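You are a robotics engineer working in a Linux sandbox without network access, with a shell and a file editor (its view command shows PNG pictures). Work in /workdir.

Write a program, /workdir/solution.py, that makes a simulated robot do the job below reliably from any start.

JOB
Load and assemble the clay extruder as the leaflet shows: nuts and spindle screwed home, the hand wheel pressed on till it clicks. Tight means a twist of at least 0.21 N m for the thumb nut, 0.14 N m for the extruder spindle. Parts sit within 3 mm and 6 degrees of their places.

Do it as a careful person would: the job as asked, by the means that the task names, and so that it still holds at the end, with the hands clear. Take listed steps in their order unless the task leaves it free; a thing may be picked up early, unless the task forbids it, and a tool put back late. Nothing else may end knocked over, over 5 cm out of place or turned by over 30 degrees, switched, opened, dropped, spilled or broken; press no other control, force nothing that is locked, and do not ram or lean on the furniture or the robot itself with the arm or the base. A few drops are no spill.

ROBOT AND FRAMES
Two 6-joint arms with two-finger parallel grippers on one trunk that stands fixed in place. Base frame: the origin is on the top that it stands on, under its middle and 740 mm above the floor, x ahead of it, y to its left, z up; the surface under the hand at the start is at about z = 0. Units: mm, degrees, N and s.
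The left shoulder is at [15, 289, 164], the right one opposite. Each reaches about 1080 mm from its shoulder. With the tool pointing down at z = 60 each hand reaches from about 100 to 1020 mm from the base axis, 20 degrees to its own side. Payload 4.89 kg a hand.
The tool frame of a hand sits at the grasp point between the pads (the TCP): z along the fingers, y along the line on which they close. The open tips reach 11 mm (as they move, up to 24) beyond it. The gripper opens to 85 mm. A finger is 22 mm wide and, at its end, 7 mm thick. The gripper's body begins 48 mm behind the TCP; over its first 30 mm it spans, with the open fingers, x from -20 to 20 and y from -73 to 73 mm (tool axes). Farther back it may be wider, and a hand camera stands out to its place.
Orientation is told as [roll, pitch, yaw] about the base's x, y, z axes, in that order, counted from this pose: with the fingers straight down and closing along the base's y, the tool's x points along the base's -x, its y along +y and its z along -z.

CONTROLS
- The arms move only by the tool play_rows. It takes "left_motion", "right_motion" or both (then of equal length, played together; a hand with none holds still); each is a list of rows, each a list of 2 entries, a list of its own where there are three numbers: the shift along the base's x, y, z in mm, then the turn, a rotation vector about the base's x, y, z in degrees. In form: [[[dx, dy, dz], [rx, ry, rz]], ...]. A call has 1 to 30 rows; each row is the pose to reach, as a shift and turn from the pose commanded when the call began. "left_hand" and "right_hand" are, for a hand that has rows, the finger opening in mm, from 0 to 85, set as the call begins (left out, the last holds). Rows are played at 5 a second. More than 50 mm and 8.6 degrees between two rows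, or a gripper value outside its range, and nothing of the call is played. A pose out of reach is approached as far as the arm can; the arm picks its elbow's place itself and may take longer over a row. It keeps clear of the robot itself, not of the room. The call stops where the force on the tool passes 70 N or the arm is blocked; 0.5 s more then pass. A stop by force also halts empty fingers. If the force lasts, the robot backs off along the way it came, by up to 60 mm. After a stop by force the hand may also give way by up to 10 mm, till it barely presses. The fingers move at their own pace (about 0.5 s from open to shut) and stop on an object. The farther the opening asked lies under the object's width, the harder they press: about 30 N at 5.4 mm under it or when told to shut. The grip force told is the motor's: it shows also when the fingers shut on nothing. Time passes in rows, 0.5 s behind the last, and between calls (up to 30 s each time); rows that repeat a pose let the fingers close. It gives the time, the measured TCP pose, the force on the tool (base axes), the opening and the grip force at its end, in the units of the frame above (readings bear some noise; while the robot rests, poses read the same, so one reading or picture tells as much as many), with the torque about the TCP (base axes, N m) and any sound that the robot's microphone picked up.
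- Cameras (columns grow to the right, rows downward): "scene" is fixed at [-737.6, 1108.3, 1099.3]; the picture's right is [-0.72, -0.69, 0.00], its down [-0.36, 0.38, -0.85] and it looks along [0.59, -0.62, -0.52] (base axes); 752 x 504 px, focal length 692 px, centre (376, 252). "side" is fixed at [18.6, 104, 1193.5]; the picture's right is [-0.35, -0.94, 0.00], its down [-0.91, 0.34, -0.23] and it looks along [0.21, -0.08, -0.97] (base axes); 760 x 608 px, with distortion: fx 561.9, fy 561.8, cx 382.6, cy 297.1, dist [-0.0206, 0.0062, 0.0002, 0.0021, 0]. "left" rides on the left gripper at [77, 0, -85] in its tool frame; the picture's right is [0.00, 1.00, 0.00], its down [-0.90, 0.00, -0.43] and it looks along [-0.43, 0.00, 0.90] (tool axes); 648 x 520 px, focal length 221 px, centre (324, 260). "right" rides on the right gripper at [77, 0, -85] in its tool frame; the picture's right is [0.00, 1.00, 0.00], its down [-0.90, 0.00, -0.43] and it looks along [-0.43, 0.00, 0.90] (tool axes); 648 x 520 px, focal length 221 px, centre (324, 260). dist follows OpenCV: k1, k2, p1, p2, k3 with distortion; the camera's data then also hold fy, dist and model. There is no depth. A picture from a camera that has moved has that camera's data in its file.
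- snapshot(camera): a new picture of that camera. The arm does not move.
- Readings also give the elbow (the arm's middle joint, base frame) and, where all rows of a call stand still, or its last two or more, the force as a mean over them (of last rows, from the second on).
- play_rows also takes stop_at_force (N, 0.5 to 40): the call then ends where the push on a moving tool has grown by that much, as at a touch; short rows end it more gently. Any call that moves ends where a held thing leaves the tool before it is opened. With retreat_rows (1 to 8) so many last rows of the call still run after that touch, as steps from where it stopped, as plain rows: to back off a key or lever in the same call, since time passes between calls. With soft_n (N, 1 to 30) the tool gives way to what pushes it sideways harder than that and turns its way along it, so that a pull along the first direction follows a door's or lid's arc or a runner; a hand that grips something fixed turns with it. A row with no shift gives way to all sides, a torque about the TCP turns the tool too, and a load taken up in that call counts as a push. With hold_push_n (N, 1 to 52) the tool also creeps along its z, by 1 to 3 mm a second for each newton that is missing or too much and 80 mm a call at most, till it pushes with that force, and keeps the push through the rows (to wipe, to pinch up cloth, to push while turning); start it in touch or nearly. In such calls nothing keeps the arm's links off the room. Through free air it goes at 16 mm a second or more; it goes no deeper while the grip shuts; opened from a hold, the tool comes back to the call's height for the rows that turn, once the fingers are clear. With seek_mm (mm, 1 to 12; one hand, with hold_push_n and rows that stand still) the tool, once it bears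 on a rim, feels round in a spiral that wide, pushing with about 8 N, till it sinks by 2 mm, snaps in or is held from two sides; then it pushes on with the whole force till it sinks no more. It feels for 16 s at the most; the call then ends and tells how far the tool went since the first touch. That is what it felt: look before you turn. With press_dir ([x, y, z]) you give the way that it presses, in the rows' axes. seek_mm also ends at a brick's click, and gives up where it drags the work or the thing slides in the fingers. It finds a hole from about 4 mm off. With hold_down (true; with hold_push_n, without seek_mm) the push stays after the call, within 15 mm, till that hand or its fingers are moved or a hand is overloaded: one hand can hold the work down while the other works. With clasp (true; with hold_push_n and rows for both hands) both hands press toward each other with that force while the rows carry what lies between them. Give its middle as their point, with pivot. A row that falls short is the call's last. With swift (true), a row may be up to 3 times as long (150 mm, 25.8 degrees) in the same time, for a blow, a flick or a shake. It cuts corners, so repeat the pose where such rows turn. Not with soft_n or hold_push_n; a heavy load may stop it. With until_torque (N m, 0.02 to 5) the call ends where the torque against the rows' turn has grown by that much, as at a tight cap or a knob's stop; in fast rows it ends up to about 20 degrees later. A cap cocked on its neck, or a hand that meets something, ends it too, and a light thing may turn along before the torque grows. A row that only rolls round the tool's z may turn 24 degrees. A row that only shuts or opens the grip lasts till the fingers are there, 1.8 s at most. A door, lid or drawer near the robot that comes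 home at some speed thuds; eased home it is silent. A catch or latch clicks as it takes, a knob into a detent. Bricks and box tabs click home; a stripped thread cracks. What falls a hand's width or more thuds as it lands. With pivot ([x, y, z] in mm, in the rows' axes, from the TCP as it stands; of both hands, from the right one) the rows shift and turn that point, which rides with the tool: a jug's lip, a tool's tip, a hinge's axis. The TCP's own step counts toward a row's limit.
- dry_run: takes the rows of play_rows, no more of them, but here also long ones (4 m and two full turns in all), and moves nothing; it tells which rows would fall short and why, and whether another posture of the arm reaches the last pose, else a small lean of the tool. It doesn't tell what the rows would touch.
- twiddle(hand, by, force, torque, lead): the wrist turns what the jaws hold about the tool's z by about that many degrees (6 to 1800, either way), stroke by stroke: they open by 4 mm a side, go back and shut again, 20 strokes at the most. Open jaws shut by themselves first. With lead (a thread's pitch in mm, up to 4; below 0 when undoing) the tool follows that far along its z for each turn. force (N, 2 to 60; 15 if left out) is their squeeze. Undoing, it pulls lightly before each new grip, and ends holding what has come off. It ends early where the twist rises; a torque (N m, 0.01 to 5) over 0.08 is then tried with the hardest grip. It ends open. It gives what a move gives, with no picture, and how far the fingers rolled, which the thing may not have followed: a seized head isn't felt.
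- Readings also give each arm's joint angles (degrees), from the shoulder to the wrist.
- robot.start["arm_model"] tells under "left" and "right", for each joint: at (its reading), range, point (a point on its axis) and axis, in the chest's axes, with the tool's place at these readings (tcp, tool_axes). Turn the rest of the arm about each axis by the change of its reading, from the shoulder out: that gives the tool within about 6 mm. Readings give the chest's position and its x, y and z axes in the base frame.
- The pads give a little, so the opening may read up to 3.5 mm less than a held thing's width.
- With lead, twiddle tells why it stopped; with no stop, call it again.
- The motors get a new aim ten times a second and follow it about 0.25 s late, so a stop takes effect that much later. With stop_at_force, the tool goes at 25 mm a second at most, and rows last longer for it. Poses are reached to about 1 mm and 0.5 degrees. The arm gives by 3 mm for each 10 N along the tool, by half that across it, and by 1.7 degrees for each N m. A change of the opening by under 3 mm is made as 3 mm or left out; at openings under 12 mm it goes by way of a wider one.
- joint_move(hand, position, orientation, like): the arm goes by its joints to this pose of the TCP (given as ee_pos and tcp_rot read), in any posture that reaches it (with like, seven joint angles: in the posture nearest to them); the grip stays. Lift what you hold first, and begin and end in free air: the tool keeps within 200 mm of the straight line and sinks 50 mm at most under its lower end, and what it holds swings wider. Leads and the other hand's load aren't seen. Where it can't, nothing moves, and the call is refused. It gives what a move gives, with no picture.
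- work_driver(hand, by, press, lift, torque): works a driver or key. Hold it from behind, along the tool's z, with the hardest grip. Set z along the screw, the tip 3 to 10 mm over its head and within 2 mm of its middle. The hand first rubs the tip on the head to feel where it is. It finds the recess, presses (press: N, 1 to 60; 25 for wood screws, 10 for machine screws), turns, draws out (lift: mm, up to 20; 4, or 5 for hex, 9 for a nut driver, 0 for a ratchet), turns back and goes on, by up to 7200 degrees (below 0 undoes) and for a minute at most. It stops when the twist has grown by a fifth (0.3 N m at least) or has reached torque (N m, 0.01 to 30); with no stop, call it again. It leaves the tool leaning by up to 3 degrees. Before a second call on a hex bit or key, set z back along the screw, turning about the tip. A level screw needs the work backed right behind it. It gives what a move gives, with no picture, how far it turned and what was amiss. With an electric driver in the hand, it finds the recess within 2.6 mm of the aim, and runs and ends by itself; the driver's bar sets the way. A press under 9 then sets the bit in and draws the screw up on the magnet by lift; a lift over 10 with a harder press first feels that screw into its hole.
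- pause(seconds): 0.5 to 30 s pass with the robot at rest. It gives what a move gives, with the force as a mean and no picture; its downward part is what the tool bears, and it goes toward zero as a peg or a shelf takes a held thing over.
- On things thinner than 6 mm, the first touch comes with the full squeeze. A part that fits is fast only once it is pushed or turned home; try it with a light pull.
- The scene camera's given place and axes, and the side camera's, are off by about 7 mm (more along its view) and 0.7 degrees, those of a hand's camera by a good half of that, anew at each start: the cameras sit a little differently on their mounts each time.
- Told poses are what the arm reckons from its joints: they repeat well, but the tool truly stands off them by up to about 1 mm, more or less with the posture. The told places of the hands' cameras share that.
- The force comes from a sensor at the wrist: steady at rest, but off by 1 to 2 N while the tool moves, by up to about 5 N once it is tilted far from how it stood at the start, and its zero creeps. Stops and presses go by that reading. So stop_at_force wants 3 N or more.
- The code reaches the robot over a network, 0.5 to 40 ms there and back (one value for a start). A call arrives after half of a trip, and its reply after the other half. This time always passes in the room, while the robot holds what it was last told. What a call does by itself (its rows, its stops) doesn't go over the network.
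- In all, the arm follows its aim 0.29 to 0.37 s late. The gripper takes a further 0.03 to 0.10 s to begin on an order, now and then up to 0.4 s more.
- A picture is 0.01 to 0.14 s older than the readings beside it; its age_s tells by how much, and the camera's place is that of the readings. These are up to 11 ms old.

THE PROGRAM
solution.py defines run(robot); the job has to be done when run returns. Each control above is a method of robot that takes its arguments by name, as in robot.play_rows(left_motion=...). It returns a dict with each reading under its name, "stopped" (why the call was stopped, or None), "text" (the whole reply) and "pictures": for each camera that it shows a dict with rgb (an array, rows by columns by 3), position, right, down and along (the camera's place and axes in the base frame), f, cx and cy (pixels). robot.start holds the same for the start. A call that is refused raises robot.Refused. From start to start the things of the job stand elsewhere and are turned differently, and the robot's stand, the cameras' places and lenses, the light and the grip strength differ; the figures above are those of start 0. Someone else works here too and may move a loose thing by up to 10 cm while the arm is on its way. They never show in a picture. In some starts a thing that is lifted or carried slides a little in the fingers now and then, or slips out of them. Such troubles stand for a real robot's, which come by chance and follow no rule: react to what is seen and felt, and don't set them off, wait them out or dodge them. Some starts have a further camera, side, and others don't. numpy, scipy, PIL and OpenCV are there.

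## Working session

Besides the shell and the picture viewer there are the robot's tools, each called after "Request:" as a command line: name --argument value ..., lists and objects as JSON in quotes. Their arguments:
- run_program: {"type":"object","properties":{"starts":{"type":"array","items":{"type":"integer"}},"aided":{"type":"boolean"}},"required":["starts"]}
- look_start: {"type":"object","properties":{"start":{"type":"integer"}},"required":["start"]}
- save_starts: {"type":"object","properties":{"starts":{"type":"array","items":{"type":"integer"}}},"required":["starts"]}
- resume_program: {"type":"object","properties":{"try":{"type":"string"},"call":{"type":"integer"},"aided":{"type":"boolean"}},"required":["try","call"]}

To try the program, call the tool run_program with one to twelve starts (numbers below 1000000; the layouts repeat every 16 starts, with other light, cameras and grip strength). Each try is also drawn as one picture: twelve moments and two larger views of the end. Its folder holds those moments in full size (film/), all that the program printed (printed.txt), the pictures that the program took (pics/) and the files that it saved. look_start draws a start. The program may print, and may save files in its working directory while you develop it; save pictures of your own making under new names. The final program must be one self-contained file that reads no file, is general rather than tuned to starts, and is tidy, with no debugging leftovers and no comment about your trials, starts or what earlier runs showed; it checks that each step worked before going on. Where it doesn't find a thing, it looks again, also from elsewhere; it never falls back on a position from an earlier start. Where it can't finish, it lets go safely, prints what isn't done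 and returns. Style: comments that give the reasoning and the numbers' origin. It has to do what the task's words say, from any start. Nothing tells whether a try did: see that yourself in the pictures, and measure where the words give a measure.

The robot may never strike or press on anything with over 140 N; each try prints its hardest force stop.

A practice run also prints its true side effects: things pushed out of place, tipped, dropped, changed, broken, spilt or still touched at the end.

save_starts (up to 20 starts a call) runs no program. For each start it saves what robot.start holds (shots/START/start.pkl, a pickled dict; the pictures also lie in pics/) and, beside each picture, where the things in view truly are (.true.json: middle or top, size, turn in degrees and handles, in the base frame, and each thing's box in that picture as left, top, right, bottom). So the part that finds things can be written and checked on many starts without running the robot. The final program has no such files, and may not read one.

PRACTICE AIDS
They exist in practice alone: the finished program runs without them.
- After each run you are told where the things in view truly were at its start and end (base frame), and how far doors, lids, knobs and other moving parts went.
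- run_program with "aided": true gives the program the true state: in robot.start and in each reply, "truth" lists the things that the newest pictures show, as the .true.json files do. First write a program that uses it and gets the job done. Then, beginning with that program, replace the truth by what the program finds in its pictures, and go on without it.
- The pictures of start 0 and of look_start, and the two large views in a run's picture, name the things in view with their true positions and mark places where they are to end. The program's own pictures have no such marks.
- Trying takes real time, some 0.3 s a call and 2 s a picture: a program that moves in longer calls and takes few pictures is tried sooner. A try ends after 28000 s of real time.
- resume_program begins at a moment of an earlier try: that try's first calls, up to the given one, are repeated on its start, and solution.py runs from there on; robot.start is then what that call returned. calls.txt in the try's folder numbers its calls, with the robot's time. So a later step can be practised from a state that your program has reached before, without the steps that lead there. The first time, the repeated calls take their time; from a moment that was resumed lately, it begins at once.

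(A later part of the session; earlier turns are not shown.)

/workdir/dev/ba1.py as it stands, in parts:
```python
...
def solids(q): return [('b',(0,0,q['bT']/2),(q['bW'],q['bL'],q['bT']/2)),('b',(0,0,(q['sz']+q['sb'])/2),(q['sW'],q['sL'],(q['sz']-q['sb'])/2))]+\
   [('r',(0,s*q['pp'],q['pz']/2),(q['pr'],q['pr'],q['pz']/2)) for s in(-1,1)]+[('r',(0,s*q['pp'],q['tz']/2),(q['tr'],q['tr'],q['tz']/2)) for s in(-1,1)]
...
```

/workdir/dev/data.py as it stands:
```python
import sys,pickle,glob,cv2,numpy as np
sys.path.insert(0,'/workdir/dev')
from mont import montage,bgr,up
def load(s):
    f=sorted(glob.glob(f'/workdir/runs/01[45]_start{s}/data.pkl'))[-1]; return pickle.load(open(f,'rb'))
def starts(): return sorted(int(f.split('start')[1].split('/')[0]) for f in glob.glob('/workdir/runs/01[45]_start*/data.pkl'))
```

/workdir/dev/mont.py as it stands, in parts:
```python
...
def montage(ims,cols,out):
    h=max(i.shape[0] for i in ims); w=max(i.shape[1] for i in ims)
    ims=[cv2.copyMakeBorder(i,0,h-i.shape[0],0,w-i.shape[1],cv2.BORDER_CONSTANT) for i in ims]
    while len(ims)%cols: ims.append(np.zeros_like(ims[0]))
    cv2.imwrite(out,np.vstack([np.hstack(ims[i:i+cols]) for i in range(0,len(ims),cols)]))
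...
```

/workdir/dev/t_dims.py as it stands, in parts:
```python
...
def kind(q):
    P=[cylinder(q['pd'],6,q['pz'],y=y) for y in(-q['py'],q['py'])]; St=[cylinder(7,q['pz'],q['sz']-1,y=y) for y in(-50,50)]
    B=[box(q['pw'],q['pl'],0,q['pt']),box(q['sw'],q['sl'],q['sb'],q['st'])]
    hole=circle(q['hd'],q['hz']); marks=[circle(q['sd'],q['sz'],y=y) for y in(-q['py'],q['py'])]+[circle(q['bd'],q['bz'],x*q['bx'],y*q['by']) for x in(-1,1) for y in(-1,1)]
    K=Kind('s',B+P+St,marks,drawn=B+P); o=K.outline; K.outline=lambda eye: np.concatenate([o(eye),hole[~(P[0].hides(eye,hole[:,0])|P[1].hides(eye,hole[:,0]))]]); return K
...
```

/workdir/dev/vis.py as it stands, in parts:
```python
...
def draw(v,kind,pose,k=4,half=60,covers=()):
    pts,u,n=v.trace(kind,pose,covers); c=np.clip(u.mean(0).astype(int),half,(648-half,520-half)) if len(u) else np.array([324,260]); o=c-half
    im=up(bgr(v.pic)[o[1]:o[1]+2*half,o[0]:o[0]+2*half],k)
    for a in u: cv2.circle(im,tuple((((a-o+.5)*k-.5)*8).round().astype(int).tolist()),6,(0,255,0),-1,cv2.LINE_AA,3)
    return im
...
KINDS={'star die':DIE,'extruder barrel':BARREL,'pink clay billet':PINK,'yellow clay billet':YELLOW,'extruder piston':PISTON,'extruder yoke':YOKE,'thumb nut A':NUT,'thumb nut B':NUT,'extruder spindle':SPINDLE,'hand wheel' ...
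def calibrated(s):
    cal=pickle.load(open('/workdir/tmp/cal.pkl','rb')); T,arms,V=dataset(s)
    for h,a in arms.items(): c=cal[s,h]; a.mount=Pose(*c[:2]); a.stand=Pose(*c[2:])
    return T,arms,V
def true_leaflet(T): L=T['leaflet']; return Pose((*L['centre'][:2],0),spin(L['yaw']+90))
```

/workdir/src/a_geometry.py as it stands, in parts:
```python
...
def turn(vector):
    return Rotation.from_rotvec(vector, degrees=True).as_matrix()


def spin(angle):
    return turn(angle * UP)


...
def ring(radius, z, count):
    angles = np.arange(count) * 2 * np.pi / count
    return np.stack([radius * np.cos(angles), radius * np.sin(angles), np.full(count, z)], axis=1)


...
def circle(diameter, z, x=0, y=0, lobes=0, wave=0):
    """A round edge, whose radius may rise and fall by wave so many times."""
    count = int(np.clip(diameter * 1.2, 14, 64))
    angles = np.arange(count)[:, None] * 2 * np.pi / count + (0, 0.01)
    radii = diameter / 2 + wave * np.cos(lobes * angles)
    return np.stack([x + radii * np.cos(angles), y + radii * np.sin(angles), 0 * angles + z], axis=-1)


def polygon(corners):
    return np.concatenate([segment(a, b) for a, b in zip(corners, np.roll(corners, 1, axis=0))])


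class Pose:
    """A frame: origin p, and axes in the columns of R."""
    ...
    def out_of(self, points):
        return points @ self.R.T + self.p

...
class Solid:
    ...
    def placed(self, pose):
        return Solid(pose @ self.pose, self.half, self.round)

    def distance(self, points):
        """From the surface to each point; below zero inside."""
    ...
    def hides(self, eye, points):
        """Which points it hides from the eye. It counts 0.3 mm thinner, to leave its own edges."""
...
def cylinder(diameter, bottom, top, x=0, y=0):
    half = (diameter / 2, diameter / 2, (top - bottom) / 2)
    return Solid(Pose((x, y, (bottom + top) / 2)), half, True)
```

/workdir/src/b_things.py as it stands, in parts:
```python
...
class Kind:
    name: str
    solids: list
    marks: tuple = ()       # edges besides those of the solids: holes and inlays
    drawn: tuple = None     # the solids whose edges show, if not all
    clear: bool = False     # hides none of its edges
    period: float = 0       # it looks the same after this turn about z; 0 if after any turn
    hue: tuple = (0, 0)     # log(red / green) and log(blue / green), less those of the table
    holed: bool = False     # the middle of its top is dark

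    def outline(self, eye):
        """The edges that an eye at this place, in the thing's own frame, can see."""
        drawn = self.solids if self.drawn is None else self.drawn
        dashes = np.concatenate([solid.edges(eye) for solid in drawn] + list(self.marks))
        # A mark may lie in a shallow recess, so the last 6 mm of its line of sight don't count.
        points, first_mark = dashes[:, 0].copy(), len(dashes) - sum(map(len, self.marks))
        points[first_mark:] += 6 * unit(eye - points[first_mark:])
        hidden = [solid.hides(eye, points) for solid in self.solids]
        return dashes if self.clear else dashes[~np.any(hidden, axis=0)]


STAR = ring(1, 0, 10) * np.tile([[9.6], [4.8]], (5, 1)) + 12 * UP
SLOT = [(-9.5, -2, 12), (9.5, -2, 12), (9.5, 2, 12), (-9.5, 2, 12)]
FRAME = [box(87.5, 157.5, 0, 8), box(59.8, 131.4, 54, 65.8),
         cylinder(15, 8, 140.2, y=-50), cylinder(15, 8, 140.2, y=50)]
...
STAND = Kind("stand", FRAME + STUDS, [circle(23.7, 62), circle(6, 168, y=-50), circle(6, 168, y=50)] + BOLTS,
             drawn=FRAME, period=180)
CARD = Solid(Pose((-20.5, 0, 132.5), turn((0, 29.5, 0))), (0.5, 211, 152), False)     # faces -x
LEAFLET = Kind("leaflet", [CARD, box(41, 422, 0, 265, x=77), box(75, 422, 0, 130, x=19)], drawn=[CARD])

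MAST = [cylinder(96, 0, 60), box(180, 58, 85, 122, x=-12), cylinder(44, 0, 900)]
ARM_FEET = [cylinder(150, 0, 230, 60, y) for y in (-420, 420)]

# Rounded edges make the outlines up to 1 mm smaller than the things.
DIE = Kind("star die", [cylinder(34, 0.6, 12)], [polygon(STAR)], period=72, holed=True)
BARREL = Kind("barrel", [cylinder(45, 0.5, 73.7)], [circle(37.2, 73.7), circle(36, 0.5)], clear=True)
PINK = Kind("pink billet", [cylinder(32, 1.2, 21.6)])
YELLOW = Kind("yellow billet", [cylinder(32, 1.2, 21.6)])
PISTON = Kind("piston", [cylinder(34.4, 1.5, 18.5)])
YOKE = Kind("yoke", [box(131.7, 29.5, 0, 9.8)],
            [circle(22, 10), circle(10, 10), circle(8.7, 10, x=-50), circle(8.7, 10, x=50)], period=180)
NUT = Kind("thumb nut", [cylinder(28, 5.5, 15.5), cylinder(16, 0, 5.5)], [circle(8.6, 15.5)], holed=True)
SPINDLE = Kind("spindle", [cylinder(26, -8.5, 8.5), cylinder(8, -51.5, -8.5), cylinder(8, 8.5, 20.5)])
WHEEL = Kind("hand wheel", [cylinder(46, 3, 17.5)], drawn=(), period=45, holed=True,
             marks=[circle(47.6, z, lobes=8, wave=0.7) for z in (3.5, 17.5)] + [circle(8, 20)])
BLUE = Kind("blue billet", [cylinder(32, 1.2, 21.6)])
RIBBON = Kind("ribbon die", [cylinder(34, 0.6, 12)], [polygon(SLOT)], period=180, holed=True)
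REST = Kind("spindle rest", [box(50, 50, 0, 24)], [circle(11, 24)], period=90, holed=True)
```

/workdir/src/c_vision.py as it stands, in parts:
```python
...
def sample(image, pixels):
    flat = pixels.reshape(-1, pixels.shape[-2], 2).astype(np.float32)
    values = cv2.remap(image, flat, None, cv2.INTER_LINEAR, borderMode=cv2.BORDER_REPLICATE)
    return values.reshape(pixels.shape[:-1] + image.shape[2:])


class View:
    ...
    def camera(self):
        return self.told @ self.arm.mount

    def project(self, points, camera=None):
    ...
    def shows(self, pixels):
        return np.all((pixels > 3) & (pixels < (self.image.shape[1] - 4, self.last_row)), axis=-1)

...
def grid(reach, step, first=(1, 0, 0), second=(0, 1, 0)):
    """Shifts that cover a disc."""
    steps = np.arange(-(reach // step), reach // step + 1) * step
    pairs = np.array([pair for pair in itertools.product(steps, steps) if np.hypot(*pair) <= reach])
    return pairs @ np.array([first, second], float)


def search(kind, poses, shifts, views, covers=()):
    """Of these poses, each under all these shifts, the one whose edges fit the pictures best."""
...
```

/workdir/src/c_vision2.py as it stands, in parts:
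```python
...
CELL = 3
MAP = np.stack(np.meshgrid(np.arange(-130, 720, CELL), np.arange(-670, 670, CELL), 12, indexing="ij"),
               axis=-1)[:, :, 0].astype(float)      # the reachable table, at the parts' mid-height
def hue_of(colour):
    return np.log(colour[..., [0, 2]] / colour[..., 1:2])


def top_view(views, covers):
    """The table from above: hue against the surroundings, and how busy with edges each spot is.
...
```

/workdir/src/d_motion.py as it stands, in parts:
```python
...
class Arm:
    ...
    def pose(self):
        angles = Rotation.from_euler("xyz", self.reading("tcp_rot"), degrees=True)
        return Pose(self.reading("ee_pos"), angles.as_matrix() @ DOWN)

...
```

```bash
cd /workdir; cat > dev/t_app.py <<'E'
exec(open('/workdir/dev/vis.py').read())
def appearance(kind,pose,views):
    body=kind.solids[0]; top=body.pose.p[2]+body.half[2]; r=min(body.half[:2])
    rows=[]
    for v in views:
        u=v.project(pose.out_of(np.array([ring(0.5,top,16),ring(0.8*r,top,16),ring(r+14,0,16)])))
        if v.shows(u).all():
            mid,face,around=np.median(sample(v.image,u),axis=1)
            rows.append([*(hue_of(face)-hue_of(around)),np.log(face[1]/around[1]),np.log(mid.mean()/face.mean())])
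    return np.array(rows)
A={};H={};Q={}
for s in starts():
    T,arms,V=calibrated(s)
    for k,K in KINDS.items():
        if K is SPINDLE: continue
        t=T[k]; c=np.array([*t['centre'][:2],0.])
        cov=MAST+ARM_FEET+[x.placed(true_leaflet(T)) for x in LEAFLET.solids]+[x.placed(arms['left'].stand) for x in FRAME[1:]]
        sv=sorted([v for v in V if v.tag in('survey','stand') and v.shows(v.project(c)) and not any(x.hides(v.camera.p,(c+10*UP)[None])[0] for x in cov)],key=lambda v:np.linalg.norm(v.camera.p-c))[:6]
        p=Pose(c,spin(t['yaw']+(18 if K is DIE else 0)))
        a=appearance(K,p,sv)
        if len(a): A.setdefault(K.name,[]).append(np.median(a,0))
        else: print('none',s,k,c,len(sv))
        for K2 in (DIE,NUT,YELLOW,PISTON,RIBBON,BARREL,WHEEL):
            p2=search(K2,[Pose(c,spin(a)) for a in np.arange(0,K2.period or 1,18)],grid(6,1.5),sv)
            Q.setdefault(K.name,{}).setdefault(K2.name,[]).append(fit(K2,p2,sv,(3,3,0,0,0,10 if K2.period else 0))[1])
        hv=[v for v in V if v.tag=='hover '+k]
        if hv:
            a=appearance(K,p,hv)
            if len(a): H.setdefault(K.name,[]).append(a[0])
for D in (A,H):
    for k,a in D.items(): a=np.array(a); print(f'{k:14}',a.mean(0),'min',a.min(0),'max',a.max(0))
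    print()
for k,d in Q.items(): print(f'{k:14}',' '.join(f'{n[:4]} {min(q):.2f}-{max(q):.2f}' for n,q in d.items()))
E
python dev/t_app.py
```

```text
star die       [ 0.19 -0.86 -0.15 -0.84] min [ 0.1  -0.95 -0.71 -1.82] max [ 0.25 -0.74  0.42 -0.21]
barrel         [-0.05  0.03 -0.   -0.08] min [-0.08  0.01 -0.1  -0.12] max [-0.03  0.06  0.35  0.07]
pink billet    [ 0.56  0.46 -0.28  0.01] min [ 0.5   0.41 -0.32 -0.  ] max [ 0.66  0.53 -0.21  0.03]
yellow billet  [ 0.18 -0.85  0.16 -0.  ] min [ 0.13 -1.23  0.13 -0.01] max [ 0.21 -0.54  0.2   0.01]
piston         [-0.04  0.1   0.39  0.  ] min [-0.07  0.08  0.34 -0.01] max [-0.03  0.15  0.48  0.01]
yoke           [ 0.48 -0.27 -0.4  -0.7 ] min [ 0.19 -0.35 -0.6  -1.08] max [ 0.63 -0.15 -0.02 -0.4 ]
thumb nut      [ 0.17 -0.82 -0.14 -1.17] min [ 0.01 -1.11 -0.8  -2.02] max [ 0.25 -0.26  0.4  -0.74]
hand wheel     [-0.05  0.14 -0.82 -1.41] min [-0.08  0.12 -0.99 -1.86] max [-0.03  0.16 -0.56 -0.75]
blue billet    [-0.29  0.58 -0.34  0.02] min [-0.34  0.54 -0.38  0.01] max [-0.26  0.63 -0.32  0.04]
ribbon die     [-0.08  0.17  0.49 -0.77] min [-0.12  0.12  0.21 -0.99] max [-0.04  0.24  0.69 -0.54]
spindle rest   [ 0.13 -0.18  0.1  -1.32] min [ 0.1  -0.25  0.05 -1.67] max [ 0.15 -0.15  0.38 -1.12]

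thumb nut      [ 0.19 -1.04 -0.31 -1.55] min [ 0.07 -1.25 -0.69 -1.84] max [ 0.28 -0.82  0.16 -1.28]
ribbon die     [-0.04  0.14  0.33 -1.19] min [-0.05  0.13  0.08 -1.21] max [-0.03  0.16  0.58 -1.18]
pink billet    [ 0.54  0.42 -0.3  -0.01] min [ 0.47  0.36 -0.34 -0.02] max [ 0.61  0.48 -0.26 -0.  ]
yellow billet  [ 0.21 -0.92  0.2   0.01] min [ 0.21 -0.92  0.2   0.01] max [ 0.21 -0.92  0.2   0.01]

star die       star 0.59-0.87 thum 0.17-0.31 yell 0.31-0.50 pist 0.32-0.56 ribb 0.54-0.75 barr 0.13-0.22 hand 0.18-0.23
barrel         star 0.22-0.31 thum 0.15-0.23 yell 0.21-0.32 pist 0.22-0.36 ribb 0.24-0.33 barr 0.36-0.49 hand 0.18-0.27
pink billet    star 0.30-0.45 thum 0.18-0.30 yell 0.68-0.89 pist 0.42-0.57 ribb 0.29-0.47 barr 0.12-0.17 hand 0.17-0.25
yellow billet  star 0.33-0.45 thum 0.20-0.30 yell 0.62-0.87 pist 0.37-0.53 ribb 0.37-0.48 barr 0.10-0.17 hand 0.16-0.22
piston         star 0.27-0.43 thum 0.19-0.27 yell 0.40-0.52 pist 0.57-0.80 ribb 0.28-0.45 barr 0.13-0.21 hand 0.17-0.26
yoke           star 0.19-0.25 thum 0.17-0.26 yell 0.17-0.26 pist 0.15-0.23 ribb 0.20-0.24 barr 0.09-0.13 hand 0.10-0.15
thumb nut      star 0.17-0.34 thum 0.55-0.89 yell 0.17-0.33 pist 0.16-0.33 ribb 0.20-0.36 barr 0.10-0.18 hand 0.15-0.25
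hand wheel     star 0.19-0.26 thum 0.11-0.25 yell 0.20-0.30 pist 0.19-0.32 ribb 0.18-0.28 barr 0.14-0.26 hand 0.46-0.64
blue billet    star 0.29-0.46 thum 0.21-0.31 yell 0.71-0.90 pist 0.42-0.55 ribb 0.29-0.48 barr 0.12-0.18 hand 0.18-0.23
ribbon die     star 0.55-0.67 thum 0.24-0.30 yell 0.27-0.41 pist 0.34-0.50 ribb 0.68-0.83 barr 0.16-0.20 hand 0.17-0.22
spindle rest   star 0.12-0.21 thum 0.12-0.18 yell 0.13-0.25 pist 0.12-0.23 ribb 0.12-0.21 barr 0.11-0.19 hand 0.19-0.25
```

```bash
cd /workdir; python - <<'E'
s=open('src/b_things.py').read()
a=s.index('# Rounded edges make')
s=s[:a]+'''# Rounded edges make the outlines up to 1 mm smaller than the things.
BRASS = (0.18, -0.76)
DIE = Kind("star die", [cylinder(34, 0.6, 12)], [polygon(STAR)], period=72, hue=BRASS)
BARREL = Kind("barrel", [cylinder(45, 0.5, 73.7)], [circle(37.2, 73.7), circle(36, 0.5)], clear=True,
              hue=(-0.042, 0.008), plain=0.3)
PINK = Kind("pink billet", [cylinder(32, 1.2, 21.6)], hue=(0.61, 0.5))
YELLOW = Kind("yellow billet", [cylinder(32, 1.2, 21.6)], hue=(0.18, -0.91))
PISTON = Kind("piston", [cylinder(34.4, 1.5, 18.5)], hue=(-0.04, 0.11))
YOKE = Kind("yoke", [box(131.7, 29.5, 0, 9.8)], period=180, hue=(0.5, 0),
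            marks=[circle(22, 10), circle(10, 10), circle(8.7, 10, x=-50), circle(8.7, 10, x=50)])
NUT = Kind("thumb nut", [cylinder(28, 5.5, 15.5), cylinder(16, 0, 5.5)], [circle(8.6, 15.5)], hue=BRASS)
SPINDLE = Kind("spindle", [cylinder(26, -8.5, 8.5), cylinder(8, -51.5, -8.5), cylinder(8, 8.5, 20.5)],
               plain=0.2)
WHEEL = Kind("hand wheel", [cylinder(46, 3, 17.5)], drawn=(), period=45, hue=(-0.046, 0.15), plain=0.35,
             marks=[circle(47.6, z, lobes=8, wave=0.7) for z in (3.5, 17.5)] + [circle(8, 20)])
BLUE = Kind("blue billet", [cylinder(32, 1.2, 21.6)], hue=(-0.31, 0.62))
RIBBON = Kind("ribbon die", [cylinder(34, 0.6, 12)], [polygon(SLOT)], period=180, hue=(-0.087, 0.18))
REST = Kind("spindle rest", [box(50, 50, 0, 24)], [circle(11, 24)], period=90, hue=(0.155, -0.19))
'''
s=s.replace("    holed: bool = False     # the middle of its top is dark\n","    plain: float = 0.4      # it counts as seen if this share of its outline shows\n")
s=s.replace("drawn=FRAME, period=180)","drawn=FRAME, period=180, hue=(-0.38, 0.03))")
open('src/b_things.py','w').write(s)
E
cat >> src/c_vision2.py <<'E'


def likeness(kind, top):
    """How much the table looks like this kind of thing around each cell, from 0 to about 1."""
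    if kind is SPINDLE:     # it mirrors the table's hue, but its flutes and thread are busy
        alike = np.clip(top[..., 2] / 0.04, 0, 1)
    else:
        size = np.linalg.norm(kind.hue)
        share = top[..., :2] @ kind.hue / size ** 2
        stray = np.linalg.norm(top[..., :2] - np.minimum(share, 1.5)[..., None] * kind.hue, axis=-1)
        alike = np.clip(share / 0.7, 0, 1) * np.exp(-(stray / (0.3 * size + 0.02)) ** 2)
    return cv2.GaussianBlur(alike.astype(np.float32), (0, 0), min(kind.solids[0].half[:2]) / 2 / CELL)


def peaks(values, count):
    """The places of the highest values on the map, at least 25 mm apart."""
    values = values.copy()
    for _ in range(count):
        place = MAP[np.unravel_index(np.argmax(values), values.shape)]
        if values.max() < 0.1:
            return
        yield place
        values[np.linalg.norm(MAP - place, axis=-1) < 25] = 0


def nearest_views(views, point, covers, count=6):
    clear = [view for view in views if view.shows(view.project(point))
             and not any(solid.hides(view.camera.p, point) for solid in covers)]
    return sorted(clear, key=lambda view: np.linalg.norm(view.camera.p - point))[:count]


def resting_poses(kind, place):
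    """The poses in which a thing may rest on the table here, in steps of about 3 mm at its ends."""
    x, y, _ = place
    if kind is SPINDLE:     # on its head's rim and its tip
        return [Pose((x, y, 13), spin(angle) @ turn((0, 81, 0))) for angle in range(0, 360, 8)]
    step = 200 / max(kind.solids[0].half[:2])
    return [Pose((x, y, 0), spin(angle)) for angle in np.arange(0, kind.period or 1, step)]


def find(kind, top, views, covers, others):
    """The pose of the best match for this kind on the free table, or None if none is plain."""
    values = likeness(kind, top)
    for solid in covers + others:
        values[solid.distance(MAP) < 10] = 0
    best, best_quality = None, kind.plain
    for place in peaks(values, 2 if kind in (YOKE, STAND) else 5):
        near = nearest_views(views, place, covers)
        if len(near) > 1:
            reach, step = (30, 2.5) if kind in (YOKE, STAND, SPINDLE) else (12, 1.5)
            pose = search(kind, resting_poses(kind, place), grid(reach, step), near, covers)
            pose, quality = fit(kind, pose, near, (3, 3, 0, 0, 0, 5), covers=covers, reaches=(3, 2, 1.5))
            if quality > best_quality:
                best, best_quality = pose, quality
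    find.q=best_quality
    return best
E
cat > dev/t_find.py <<'E'
exec(open('/workdir/dev/vis.py').read())
import sys
ORDER=[PINK,BLUE,YOKE,REST,RIBBON,DIE,YELLOW,NUT,NUT,WHEEL,PISTON,BARREL,SPINDLE]
for s in starts()[int(sys.argv[1])::2]:
    T,arms,V=calibrated(s); t0=time.time()
    V=[v for v in V if v.tag in('survey','stand')]
    cov=MAST+ARM_FEET+[x.placed(true_leaflet(T)) for x in LEAFLET.solids]+[x.placed(arms['left'].stand) for x in FRAME]
    top=top_view(V,cov); others=[]; out=[]
    for K in ORDER:
        p=find(K,top,V,cov,others)
        if p is None: out.append(f'**{K.name} NONE**'); continue
        others+=[x.placed(p) for x in K.solids]
        c=p.out_of(np.array([0,0,-15.5])) if K is SPINDLE else p.p
        e=min(np.hypot(*(c-T[k]['centre'])[:2]) for k in KINDS if KINDS[k] is K)
        out.append(f"{'**' if e>4 else ''}{K.name[:4]} {e:.1f}/{find.q:.2f}")
    print(s,' '.join(out),round(time.time()-t0))
E
OMP_NUM_THREADS=1 python dev/t_find.py 0 > tmp/o0 2>&1 & OMP_NUM_THREADS=1 python dev/t_find.py 1 > tmp/o1 2>&1; wait; cat tmp/o0 tmp/o1
```

```text
16 pink 1.0/0.76 blue 0.9/0.88 **yoke NONE** spin 0.2/0.69 ribb 1.1/0.71 star 0.6/0.72 yell 1.0/0.77 thum 0.7/0.79 thum 0.6/0.68 hand 1.2/0.49 pist 0.5/0.64 barr 0.7/0.37 **spindle NONE** 19
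18 pink 0.8/0.84 blue 1.5/0.88 **yoke 50.5/0.40 spin 0.9/0.74 ribb 1.3/0.75 star 0.8/0.77 yell 0.7/0.75 thum 1.3/0.82 thum 0.5/0.80 hand 1.6/0.54 pist 0.6/0.78 barr 0.7/0.43 **spin 868.7/0.46 18
20 pink 1.2/0.81 blue 1.4/0.89 **yoke NONE** spin 0.8/0.81 ribb 1.0/0.82 star 1.3/0.86 yell 1.4/0.87 thum 0.7/0.87 thum 0.9/0.86 hand 1.3/0.56 pist 1.9/0.72 barr 1.0/0.45 **spin 257.9/0.27 17
22 pink 0.4/0.83 blue 0.7/0.80 **yoke NONE** spin 0.7/0.76 ribb 0.9/0.75 star 0.9/0.83 yell 0.4/0.85 thum 0.8/0.89 thum 0.9/0.87 hand 2.7/0.59 pist 0.5/0.77 barr 0.5/0.49 spin 1.0/0.40 16
24 pink 0.7/0.84 blue 0.5/0.90 **yoke NONE** spin 0.2/0.75 ribb 0.5/0.80 star 0.9/0.81 yell 0.2/0.86 thum 0.3/0.84 thum 0.2/0.84 hand 1.1/0.59 pist 0.7/0.68 barr 0.7/0.41 **spin 837.5/0.31 14
26 pink 1.9/0.81 blue 2.6/0.85 **yoke 49.9/0.41 spin 1.1/0.65 ribb 1.1/0.77 star 1.2/0.69 yell 1.6/0.71 thum 1.0/0.73 thum 1.0/0.70 hand 1.0/0.46 **piston NONE** barr 2.5/0.48 **spin 798.5/0.28 15
28 pink 0.7/0.79 blue 0.4/0.71 **yoke NONE** spin 1.3/0.76 **ribbon die NONE** star 0.6/0.64 yell 0.5/0.63 thum 1.3/0.74 thum 1.2/0.55 hand 1.5/0.59 **piston NONE** barr 0.6/0.42 spin 1.5/0.31 21
30 pink 1.8/0.89 blue 1.1/0.88 **yoke NONE** spin 0.9/0.66 ribb 1.1/0.78 star 1.1/0.81 yell 0.9/0.81 thum 0.4/0.74 thum 0.9/0.72 hand 1.9/0.57 pist 1.7/0.68 barr 0.4/0.47 spin 1.0/0.42 18
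17 pink 1.9/0.84 blue 1.8/0.77 **yoke NONE** spin 2.1/0.70 ribb 1.2/0.77 star 1.4/0.81 yell 1.2/0.64 thum 1.4/0.82 thum 1.1/0.80 hand 1.2/0.60 pist 1.0/0.58 **barrel NONE** **spindle NONE** 18
19 pink 1.2/0.84 blue 1.0/0.88 **yoke NONE** spin 0.8/0.77 ribb 0.5/0.71 star 1.1/0.78 yell 1.2/0.77 thum 0.8/0.82 thum 1.3/0.76 hand 0.6/0.46 pist 0.8/0.79 barr 1.3/0.44 spin 0.5/0.37 17
21 pink 1.0/0.68 blue 1.4/0.81 **yoke NONE** spin 1.5/0.73 ribb 0.9/0.75 star 1.9/0.76 yell 1.0/0.80 thum 1.3/0.66 thum 1.0/0.63 hand 0.8/0.46 **piston NONE** barr 1.4/0.46 **spindle NONE** 14
23 pink 0.6/0.87 blue 0.6/0.88 **yoke NONE** spin 1.0/0.74 ribb 1.1/0.80 star 0.7/0.85 yell 1.0/0.69 thum 1.3/0.90 thum 1.3/0.89 hand 1.7/0.64 **piston NONE** barr 0.3/0.49 **spin 926.7/0.32 15
25 pink 1.0/0.89 blue 1.1/0.87 **yoke 19.7/0.41 spin 0.8/0.74 ribb 0.6/0.82 star 0.7/0.75 yell 0.7/0.82 thum 0.9/0.83 thum 1.3/0.73 hand 0.8/0.57 pist 1.1/0.80 barr 0.8/0.48 spin 1.3/0.42 18
27 pink 0.8/0.80 blue 0.6/0.88 **yoke NONE** spin 2.2/0.58 ribb 0.6/0.71 star 0.6/0.59 yell 0.7/0.73 thum 2.2/0.71 thum 2.5/0.70 hand 2.1/0.53 pist 0.6/0.69 barr 0.9/0.36 **spindle NONE** 15
29 pink 1.5/0.85 blue 1.5/0.87 yoke 1.5/0.83 spin 1.4/0.77 ribb 1.7/0.80 star 1.1/0.87 yell 1.6/0.86 thum 0.9/0.86 thum 1.4/0.75 hand 1.9/0.51 **piston NONE** barr 0.9/0.47 **spin 761.9/0.29 14
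31 pink 1.5/0.91 blue 1.6/0.87 **yoke NONE** spin 0.8/0.66 ribb 1.1/0.78 star 0.9/0.79 yell 1.0/0.81 thum 1.2/0.75 thum 0.6/0.73 hand 2.4/0.59 pist 1.9/0.69 barr 1.8/0.46 **spindle NONE** 15
```

```bash
cd /workdir; cat > dev/t_lik.py <<'E'
exec(open('/workdir/dev/vis.py').read())
ims=[]
for s in (17,21,28):
    T,arms,V=calibrated(s)
    V=[v for v in V if v.tag in('survey','stand')]
    cov=MAST+ARM_FEET+[x.placed(true_leaflet(T)) for x in LEAFLET.solids]+[x.placed(arms['left'].stand) for x in FRAME]
    top=top_view(V,cov)
    for K,k in ((PISTON,'extruder piston'),(BARREL,'extruder barrel'),(SPINDLE,'extruder spindle')):
        L=likeness(K,top)
        for c in cov: L[c.distance(MAP)<10]=0
        im=cv2.cvtColor(np.clip(L*255,0,255).astype(np.uint8),cv2.COLOR_GRAY2BGR); im=up(im,1.4)
        c=T[k]['centre']; cv2.circle(im,(int((c[1]+670)/3*1.4),int((c[0]+130)/3*1.4)),18,(0,0,255),1); ims.append(im)
montage(ims,3,'tmp/a.png')
E
python dev/t_lik.py
```

```text
(no output)
```

View /workdir/tmp/a.png

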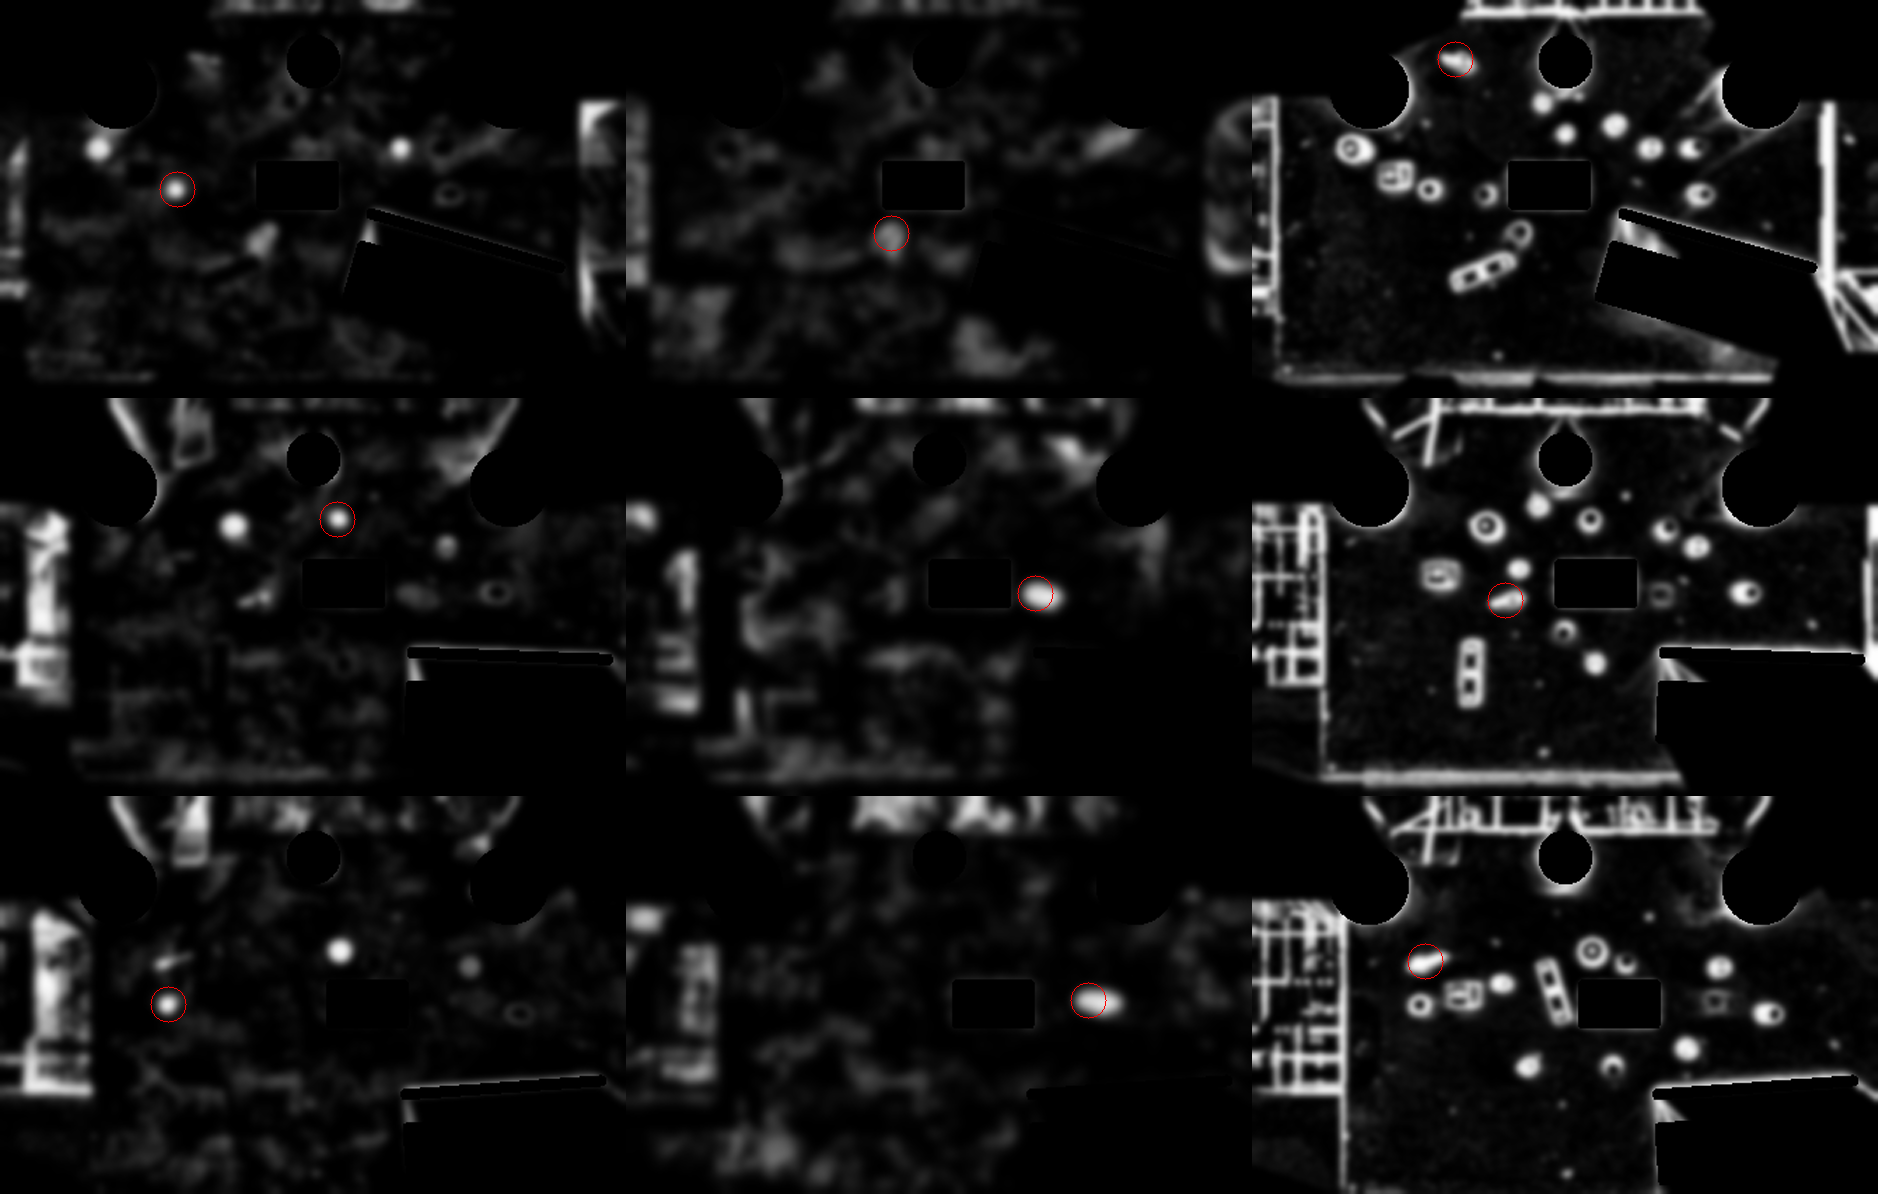

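```bash
cd /workdir; python - <<'E'
s=open('src/b_things.py').read()
s=s.replace('''LEAFLET = Kind("leaflet", [CARD, box(41, 422, 0, 265, x=77), box(75, 422, 0, 130, x=19)], drawn=[CARD])
''','''LEAFLET = Kind("leaflet", [CARD, box(41, 422, 0, 265, x=77), box(115, 422, 0, 130, x=40),
                           box(175, 422, 0, 25, x=10)], drawn=[CARD])       # the boxes cover its prop
''')
open('src/b_things.py','w').write(s)
s=open('src/c_vision2.py').read()
a=s.index('def likeness'); b=s.index('def peaks')
s=s[:a]+'''def blurred(values, sigma):
    return cv2.GaussianBlur(values.astype(np.float32), (0, 0), sigma / CELL)


def likeness(kind, top, taken):
    """How much the table looks like this kind of thing around each cell, from 0 to about 1."""
    free = np.all([solid.distance(MAP) > 8 for solid in taken], axis=0)
    busy = np.clip(top[..., 2] / 0.04, 0, 1) * free
    # The table's edges and the floor's joints make nets far larger than any part.
    _, labels, sizes, _ = cv2.connectedComponentsWithStats(np.uint8(busy > 0.4))
    clutter = (sizes[:, 2:4].max(axis=1) > 260 / CELL)[labels] & (labels > 0)
    free &= blurred(clutter, 8) < 0.05
    if kind is SPINDLE:     # it mirrors the table's hue, but its flutes and thread are busy
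        return blurred(busy * free, 10)
    size = np.linalg.norm(kind.hue)
    share = top[..., :2] @ kind.hue / size ** 2
    stray = np.linalg.norm(top[..., :2] - np.minimum(share, 1.5)[..., None] * kind.hue, axis=-1)
    alike = np.clip(share / 0.7, 0, 1) * np.exp(-(stray / (0.3 * size + 0.02)) ** 2) * free
    return blurred(alike, max(kind.solids[0].half[:2]) / 2) * np.minimum(1, 8 * blurred(busy, 15))


'''+s[b:]
s=s.replace('''    values = likeness(kind, top)
    for solid in covers + others:
        values[solid.distance(MAP) < 10] = 0
''','')
s=s.replace("peaks(values, 2 if kind in (YOKE, STAND) else 5)","peaks(likeness(kind, top, covers + others), 2 if kind in (YOKE, STAND) else 6)")
s=s.replace("(30, 2.5) if kind in (YOKE, STAND, SPINDLE) else (12, 1.5)","(26, 2) if kind in (YOKE, STAND, SPINDLE, BARREL) else (12, 1.5)")
open('src/c_vision2.py','w').write(s)
E
OMP_NUM_THREADS=1 python dev/t_find.py 0 > tmp/o0 2>&1 & OMP_NUM_THREADS=1 python dev/t_find.py 1 > tmp/o1 2>&1; wait; cat tmp/o0 tmp/o1
```

```text
16 pink 1.0/0.76 blue 0.9/0.88 yoke 0.8/0.72 spin 0.2/0.69 ribb 1.1/0.71 star 0.6/0.72 yell 1.0/0.77 thum 0.7/0.79 thum 0.6/0.68 hand 1.2/0.49 pist 0.5/0.64 barr 0.8/0.37 spin 1.2/0.33 29
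18 pink 0.8/0.84 blue 1.5/0.88 yoke 1.2/0.83 spin 0.9/0.74 ribb 1.3/0.75 star 0.8/0.77 yell 0.7/0.75 thum 1.3/0.82 thum 0.5/0.80 hand 1.6/0.54 pist 0.6/0.78 barr 0.8/0.43 spin 1.2/0.34 27
20 pink 1.2/0.81 blue 1.4/0.89 yoke 1.4/0.80 spin 0.8/0.81 ribb 1.0/0.82 star 1.3/0.86 yell 1.4/0.87 thum 0.7/0.87 thum 0.9/0.86 hand 1.3/0.56 pist 1.9/0.72 barr 1.0/0.45 spin 0.8/0.40 26
22 pink 0.4/0.83 blue 0.7/0.80 yoke 1.2/0.80 spin 0.7/0.76 ribb 0.9/0.75 star 0.9/0.83 yell 0.4/0.85 thum 0.8/0.89 thum 0.9/0.87 hand 2.7/0.59 pist 0.5/0.77 barr 0.4/0.49 spin 0.9/0.39 20
24 pink 0.7/0.84 blue 0.5/0.90 yoke 0.7/0.82 spin 0.2/0.75 ribb 0.5/0.80 star 0.9/0.81 yell 0.2/0.86 thum 0.3/0.84 thum 0.2/0.84 hand 1.1/0.59 pist 0.7/0.68 barr 0.7/0.42 **spin 4.4/0.25 25
26 pink 1.9/0.81 blue 2.6/0.85 yoke 0.5/0.77 spin 1.1/0.65 ribb 1.1/0.77 star 1.2/0.69 yell 1.6/0.71 thum 1.0/0.73 thum 1.0/0.70 hand 1.0/0.46 pist 1.9/0.69 barr 2.5/0.48 spin 2.6/0.41 29
28 pink 0.7/0.79 blue 0.4/0.71 yoke 0.8/0.57 spin 1.3/0.76 ribb 0.2/0.77 star 0.6/0.64 yell 0.5/0.63 thum 1.3/0.74 thum 1.2/0.55 hand 1.5/0.59 pist 1.6/0.73 barr 0.6/0.43 spin 2.0/0.30 26
30 pink 1.8/0.89 blue 1.1/0.88 yoke 0.7/0.69 spin 0.9/0.66 ribb 1.1/0.78 star 1.1/0.81 yell 0.9/0.81 thum 0.4/0.74 thum 0.9/0.72 hand 1.9/0.57 pist 1.7/0.68 barr 0.4/0.47 spin 1.0/0.42 25
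17 pink 1.9/0.84 blue 1.8/0.77 yoke 2.6/0.66 spin 2.1/0.70 ribb 1.2/0.77 star 1.4/0.81 yell 1.2/0.64 thum 1.4/0.82 thum 1.1/0.80 hand 1.2/0.60 pist 1.0/0.58 barr 1.0/0.48 spin 0.6/0.34 29
19 pink 1.2/0.84 blue 1.0/0.88 yoke 0.8/0.84 spin 0.8/0.77 ribb 0.5/0.71 star 1.1/0.78 yell 1.2/0.77 thum 0.8/0.82 thum 1.3/0.76 hand 0.6/0.46 pist 0.8/0.79 barr 1.3/0.44 spin 0.6/0.37 23
21 pink 1.0/0.68 blue 1.4/0.81 yoke 1.7/0.67 spin 1.5/0.73 ribb 0.9/0.75 star 1.9/0.76 yell 1.0/0.80 thum 1.3/0.66 thum 1.0/0.63 hand 0.8/0.46 pist 1.3/0.74 barr 1.4/0.49 spin 2.4/0.31 26
23 pink 0.6/0.87 blue 0.6/0.88 yoke 1.3/0.77 spin 1.0/0.74 ribb 1.1/0.80 star 0.7/0.85 yell 1.0/0.69 thum 1.3/0.90 thum 1.3/0.89 hand 1.7/0.64 pist 0.7/0.69 barr 0.3/0.49 spin 1.2/0.37 24
25 pink 1.0/0.89 blue 1.1/0.87 yoke 1.3/0.88 spin 0.8/0.74 ribb 0.6/0.82 star 0.7/0.75 yell 0.7/0.82 thum 0.9/0.83 thum 1.3/0.73 hand 0.8/0.57 pist 1.1/0.80 barr 0.8/0.48 spin 1.2/0.42 22
27 pink 0.8/0.80 blue 0.6/0.88 yoke 1.8/0.67 spin 2.2/0.58 ribb 0.6/0.71 star 0.6/0.59 yell 0.7/0.73 thum 2.2/0.71 thum 2.5/0.70 hand 2.1/0.53 pist 0.6/0.69 barr 0.9/0.36 spin 2.1/0.35 29
29 pink 1.5/0.85 blue 1.5/0.87 yoke 1.6/0.84 spin 1.4/0.77 ribb 1.7/0.80 star 1.1/0.87 yell 1.6/0.86 thum 0.9/0.86 thum 1.4/0.75 hand 1.9/0.51 **piston NONE** barr 0.9/0.47 spin 3.0/0.41 27
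31 pink 1.5/0.91 blue 1.6/0.87 yoke 1.1/0.76 spin 0.8/0.66 ribb 1.1/0.78 star 0.9/0.79 yell 1.0/0.81 thum 1.2/0.75 thum 0.6/0.73 hand 2.4/0.59 pist 1.9/0.69 barr 1.8/0.46 **spin 5.2/0.33 27
```

```bash
cd /workdir; cat > dev/t_lik.py <<'E'
exec(open('/workdir/dev/vis.py').read())
ims=[]
for s in (29,):
    T,arms,V=calibrated(s)
    V=[v for v in V if v.tag in('survey','stand')]
    cov=MAST+ARM_FEET+[x.placed(true_leaflet(T)) for x in LEAFLET.solids]+[x.placed(arms['left'].stand) for x in FRAME]
    top=top_view(V,cov)
    for K,k in ((PISTON,'extruder piston'),(None,'extruder piston')):
        L=likeness(K,top,cov) if K else top[...,2]/0.04
        im=cv2.cvtColor(np.clip(L*255,0,255).astype(np.uint8),cv2.COLOR_GRAY2BGR); im=up(im,1.6)
        c=T[k]['centre']; cv2.circle(im,(int((c[1]+670)/3*1.6),int((c[0]+130)/3*1.6)),18,(0,0,255),1); ims.append(im)
    near=nearest_views(V,np.array([*c[:2],12.]),cov)
    print(len(near),fit(PISTON,Pose((*c[:2],0)),near,(3,3,0,0,0,0),covers=cov)[1], top[np.linalg.norm(MAP[...,:2]-c[:2],axis=-1)<10].mean(0))
    ims.append(np.hstack([draw(v,PISTON,Pose((*c[:2],0)),2,30) for v in near]))
montage(ims,2,'tmp/a.png')
E
python dev/t_lik.py
```

```text
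6 0.7157942251241065 [-0.1   0.19 -0.  ]
```

View /workdir/tmp/a.png

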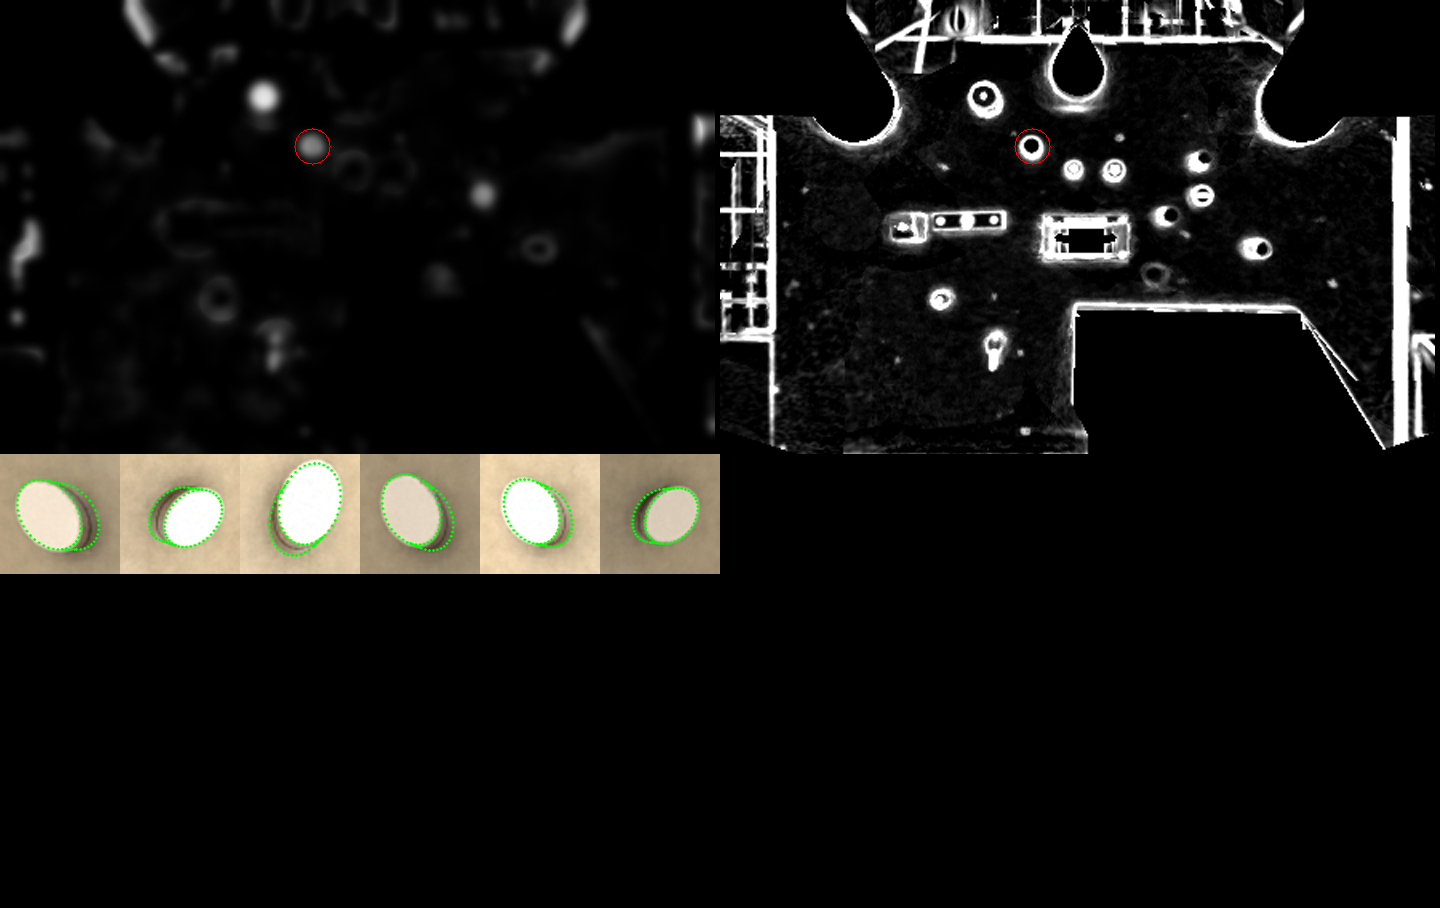

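```bash
cd /workdir; python - <<'E'
s=open('src/b_things.py').read()
s=s.replace("hue=(-0.04, 0.11))","hue=(-0.055, 0.12))")
open('src/b_things.py','w').write(s)
s=open('src/c_vision2.py').read()
s=s.replace('''    free &= blurred(clutter, 8) < 0.05
''','''    free = free * np.clip(1 - 6 * blurred(clutter, 15), 0.2, 1)
''')
s=s.replace("np.minimum(share, 1.5)","np.minimum(share, 2)")
s=s.replace('''                best, best_quality = pose, quality
''','''                best, best_quality = pose, quality
        if best_quality > kind.plain + 0.2:     # more than a thing of any other shape gets
            break
''')
s=s.replace("else 6)","else 7)")
open('src/c_vision2.py','w').write(s)
s=open('dev/t_find.py').read()
s=s.replace('''out.append(f"{'**' if e>4 else ''}{K.name[:4]} {e:.1f}/{find.q:.2f}")''','''out.append(f"{'**'+K.name[:4] if e>3 else ''}{e:.1f}")''')
s=s.replace("    V=[v for v in V if v.tag in('survey','stand')]\n","""    V=[v for v in V if v.tag in('survey','stand')]
    st=arms['left'].stand; mounts={h:a.mount for h,a in arms.items()}
    for a in arms.values(): a.mount=Pose()
    V0=[v for v in V if v.tag=='survey']; p=find(STAND,top_view(V0,MAST+ARM_FEET),V0,MAST+ARM_FEET,[]); print('stand',p and (p.p-st.p,round(yaw(p),1)),round(find.q,2),end=' ')
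    for h,a in arms.items(): a.mount=mounts[h]
""")
open('dev/t_find.py','w').write(s)
E
OMP_NUM_THREADS=1 python dev/t_find.py 0 > tmp/o0 2>&1 & OMP_NUM_THREADS=1 python dev/t_find.py 1 > tmp/o1 2>&1; wait; cat tmp/o0 tmp/o1
```

```text
stand None 0.4 16 1.0 0.9 0.9 0.2 1.1 0.6 1.0 0.7 0.6 1.2 0.5 0.6 1.2 33
stand None 0.4 18 0.8 1.5 1.3 0.9 1.3 0.8 0.7 1.3 0.5 1.6 0.6 0.7 1.2 29
stand None 0.4 20 1.2 1.4 1.3 0.8 1.0 1.3 1.4 0.9 0.7 1.3 1.9 1.0 0.8 29
stand None 0.4 22 0.4 0.7 1.3 0.7 0.9 0.9 0.4 0.9 0.8 2.7 0.5 0.4 0.9 27
stand (array([2.64, 2.85, 0.  ]), np.float64(-0.0)) 0.41 24 0.7 0.5 0.8 0.2 0.5 0.9 0.2 0.3 0.2 1.1 0.7 0.7 **spin4.4 29
stand None 0.4 26 1.9 2.6 0.7 1.1 1.1 1.2 1.6 1.0 1.0 1.0 1.9 2.4 2.6 20
stand None 0.4 28 0.7 0.4 0.8 1.3 0.2 0.6 0.5 1.3 1.2 1.5 1.6 0.6 2.0 29
stand None 0.4 30 1.8 1.1 0.7 0.9 1.1 1.1 0.9 0.4 0.9 1.9 1.7 0.4 1.0 20
stand None 0.4 17 1.9 1.8 2.6 2.1 1.2 1.4 1.2 1.4 1.1 1.2 1.0 1.0 0.6 28
stand None 0.4 19 1.2 1.0 0.8 0.9 0.5 1.1 1.2 0.8 1.3 0.6 0.8 1.3 0.6 28
stand None 0.4 21 1.0 1.4 1.7 1.5 0.9 1.9 1.0 1.0 1.3 0.8 1.3 1.4 2.4 29
stand None 0.4 23 0.6 0.6 1.3 1.0 1.1 0.7 1.0 1.3 1.3 1.7 0.7 0.3 1.2 27
stand None 0.4 25 1.0 1.1 1.3 0.8 0.6 0.7 0.7 0.9 1.3 0.8 1.1 0.8 1.2 21
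stand None 0.4 27 0.8 0.6 1.4 2.2 0.6 0.6 0.7 2.5 2.2 2.1 0.6 0.9 2.1 33
stand (array([ 1.98, -0.16,  0.  ]), np.float64(-0.1)) 0.42 29 1.5 1.5 1.6 1.4 1.7 1.1 1.6 0.9 1.4 1.9 0.9 0.9 3.0 20
stand (array([ 0.94, -0.86,  0.  ]), np.float64(-0.5)) 0.41 31 1.5 1.6 1.3 0.8 1.1 0.9 1.0 1.2 0.6 2.4 1.9 1.8 **spin5.2 29
```

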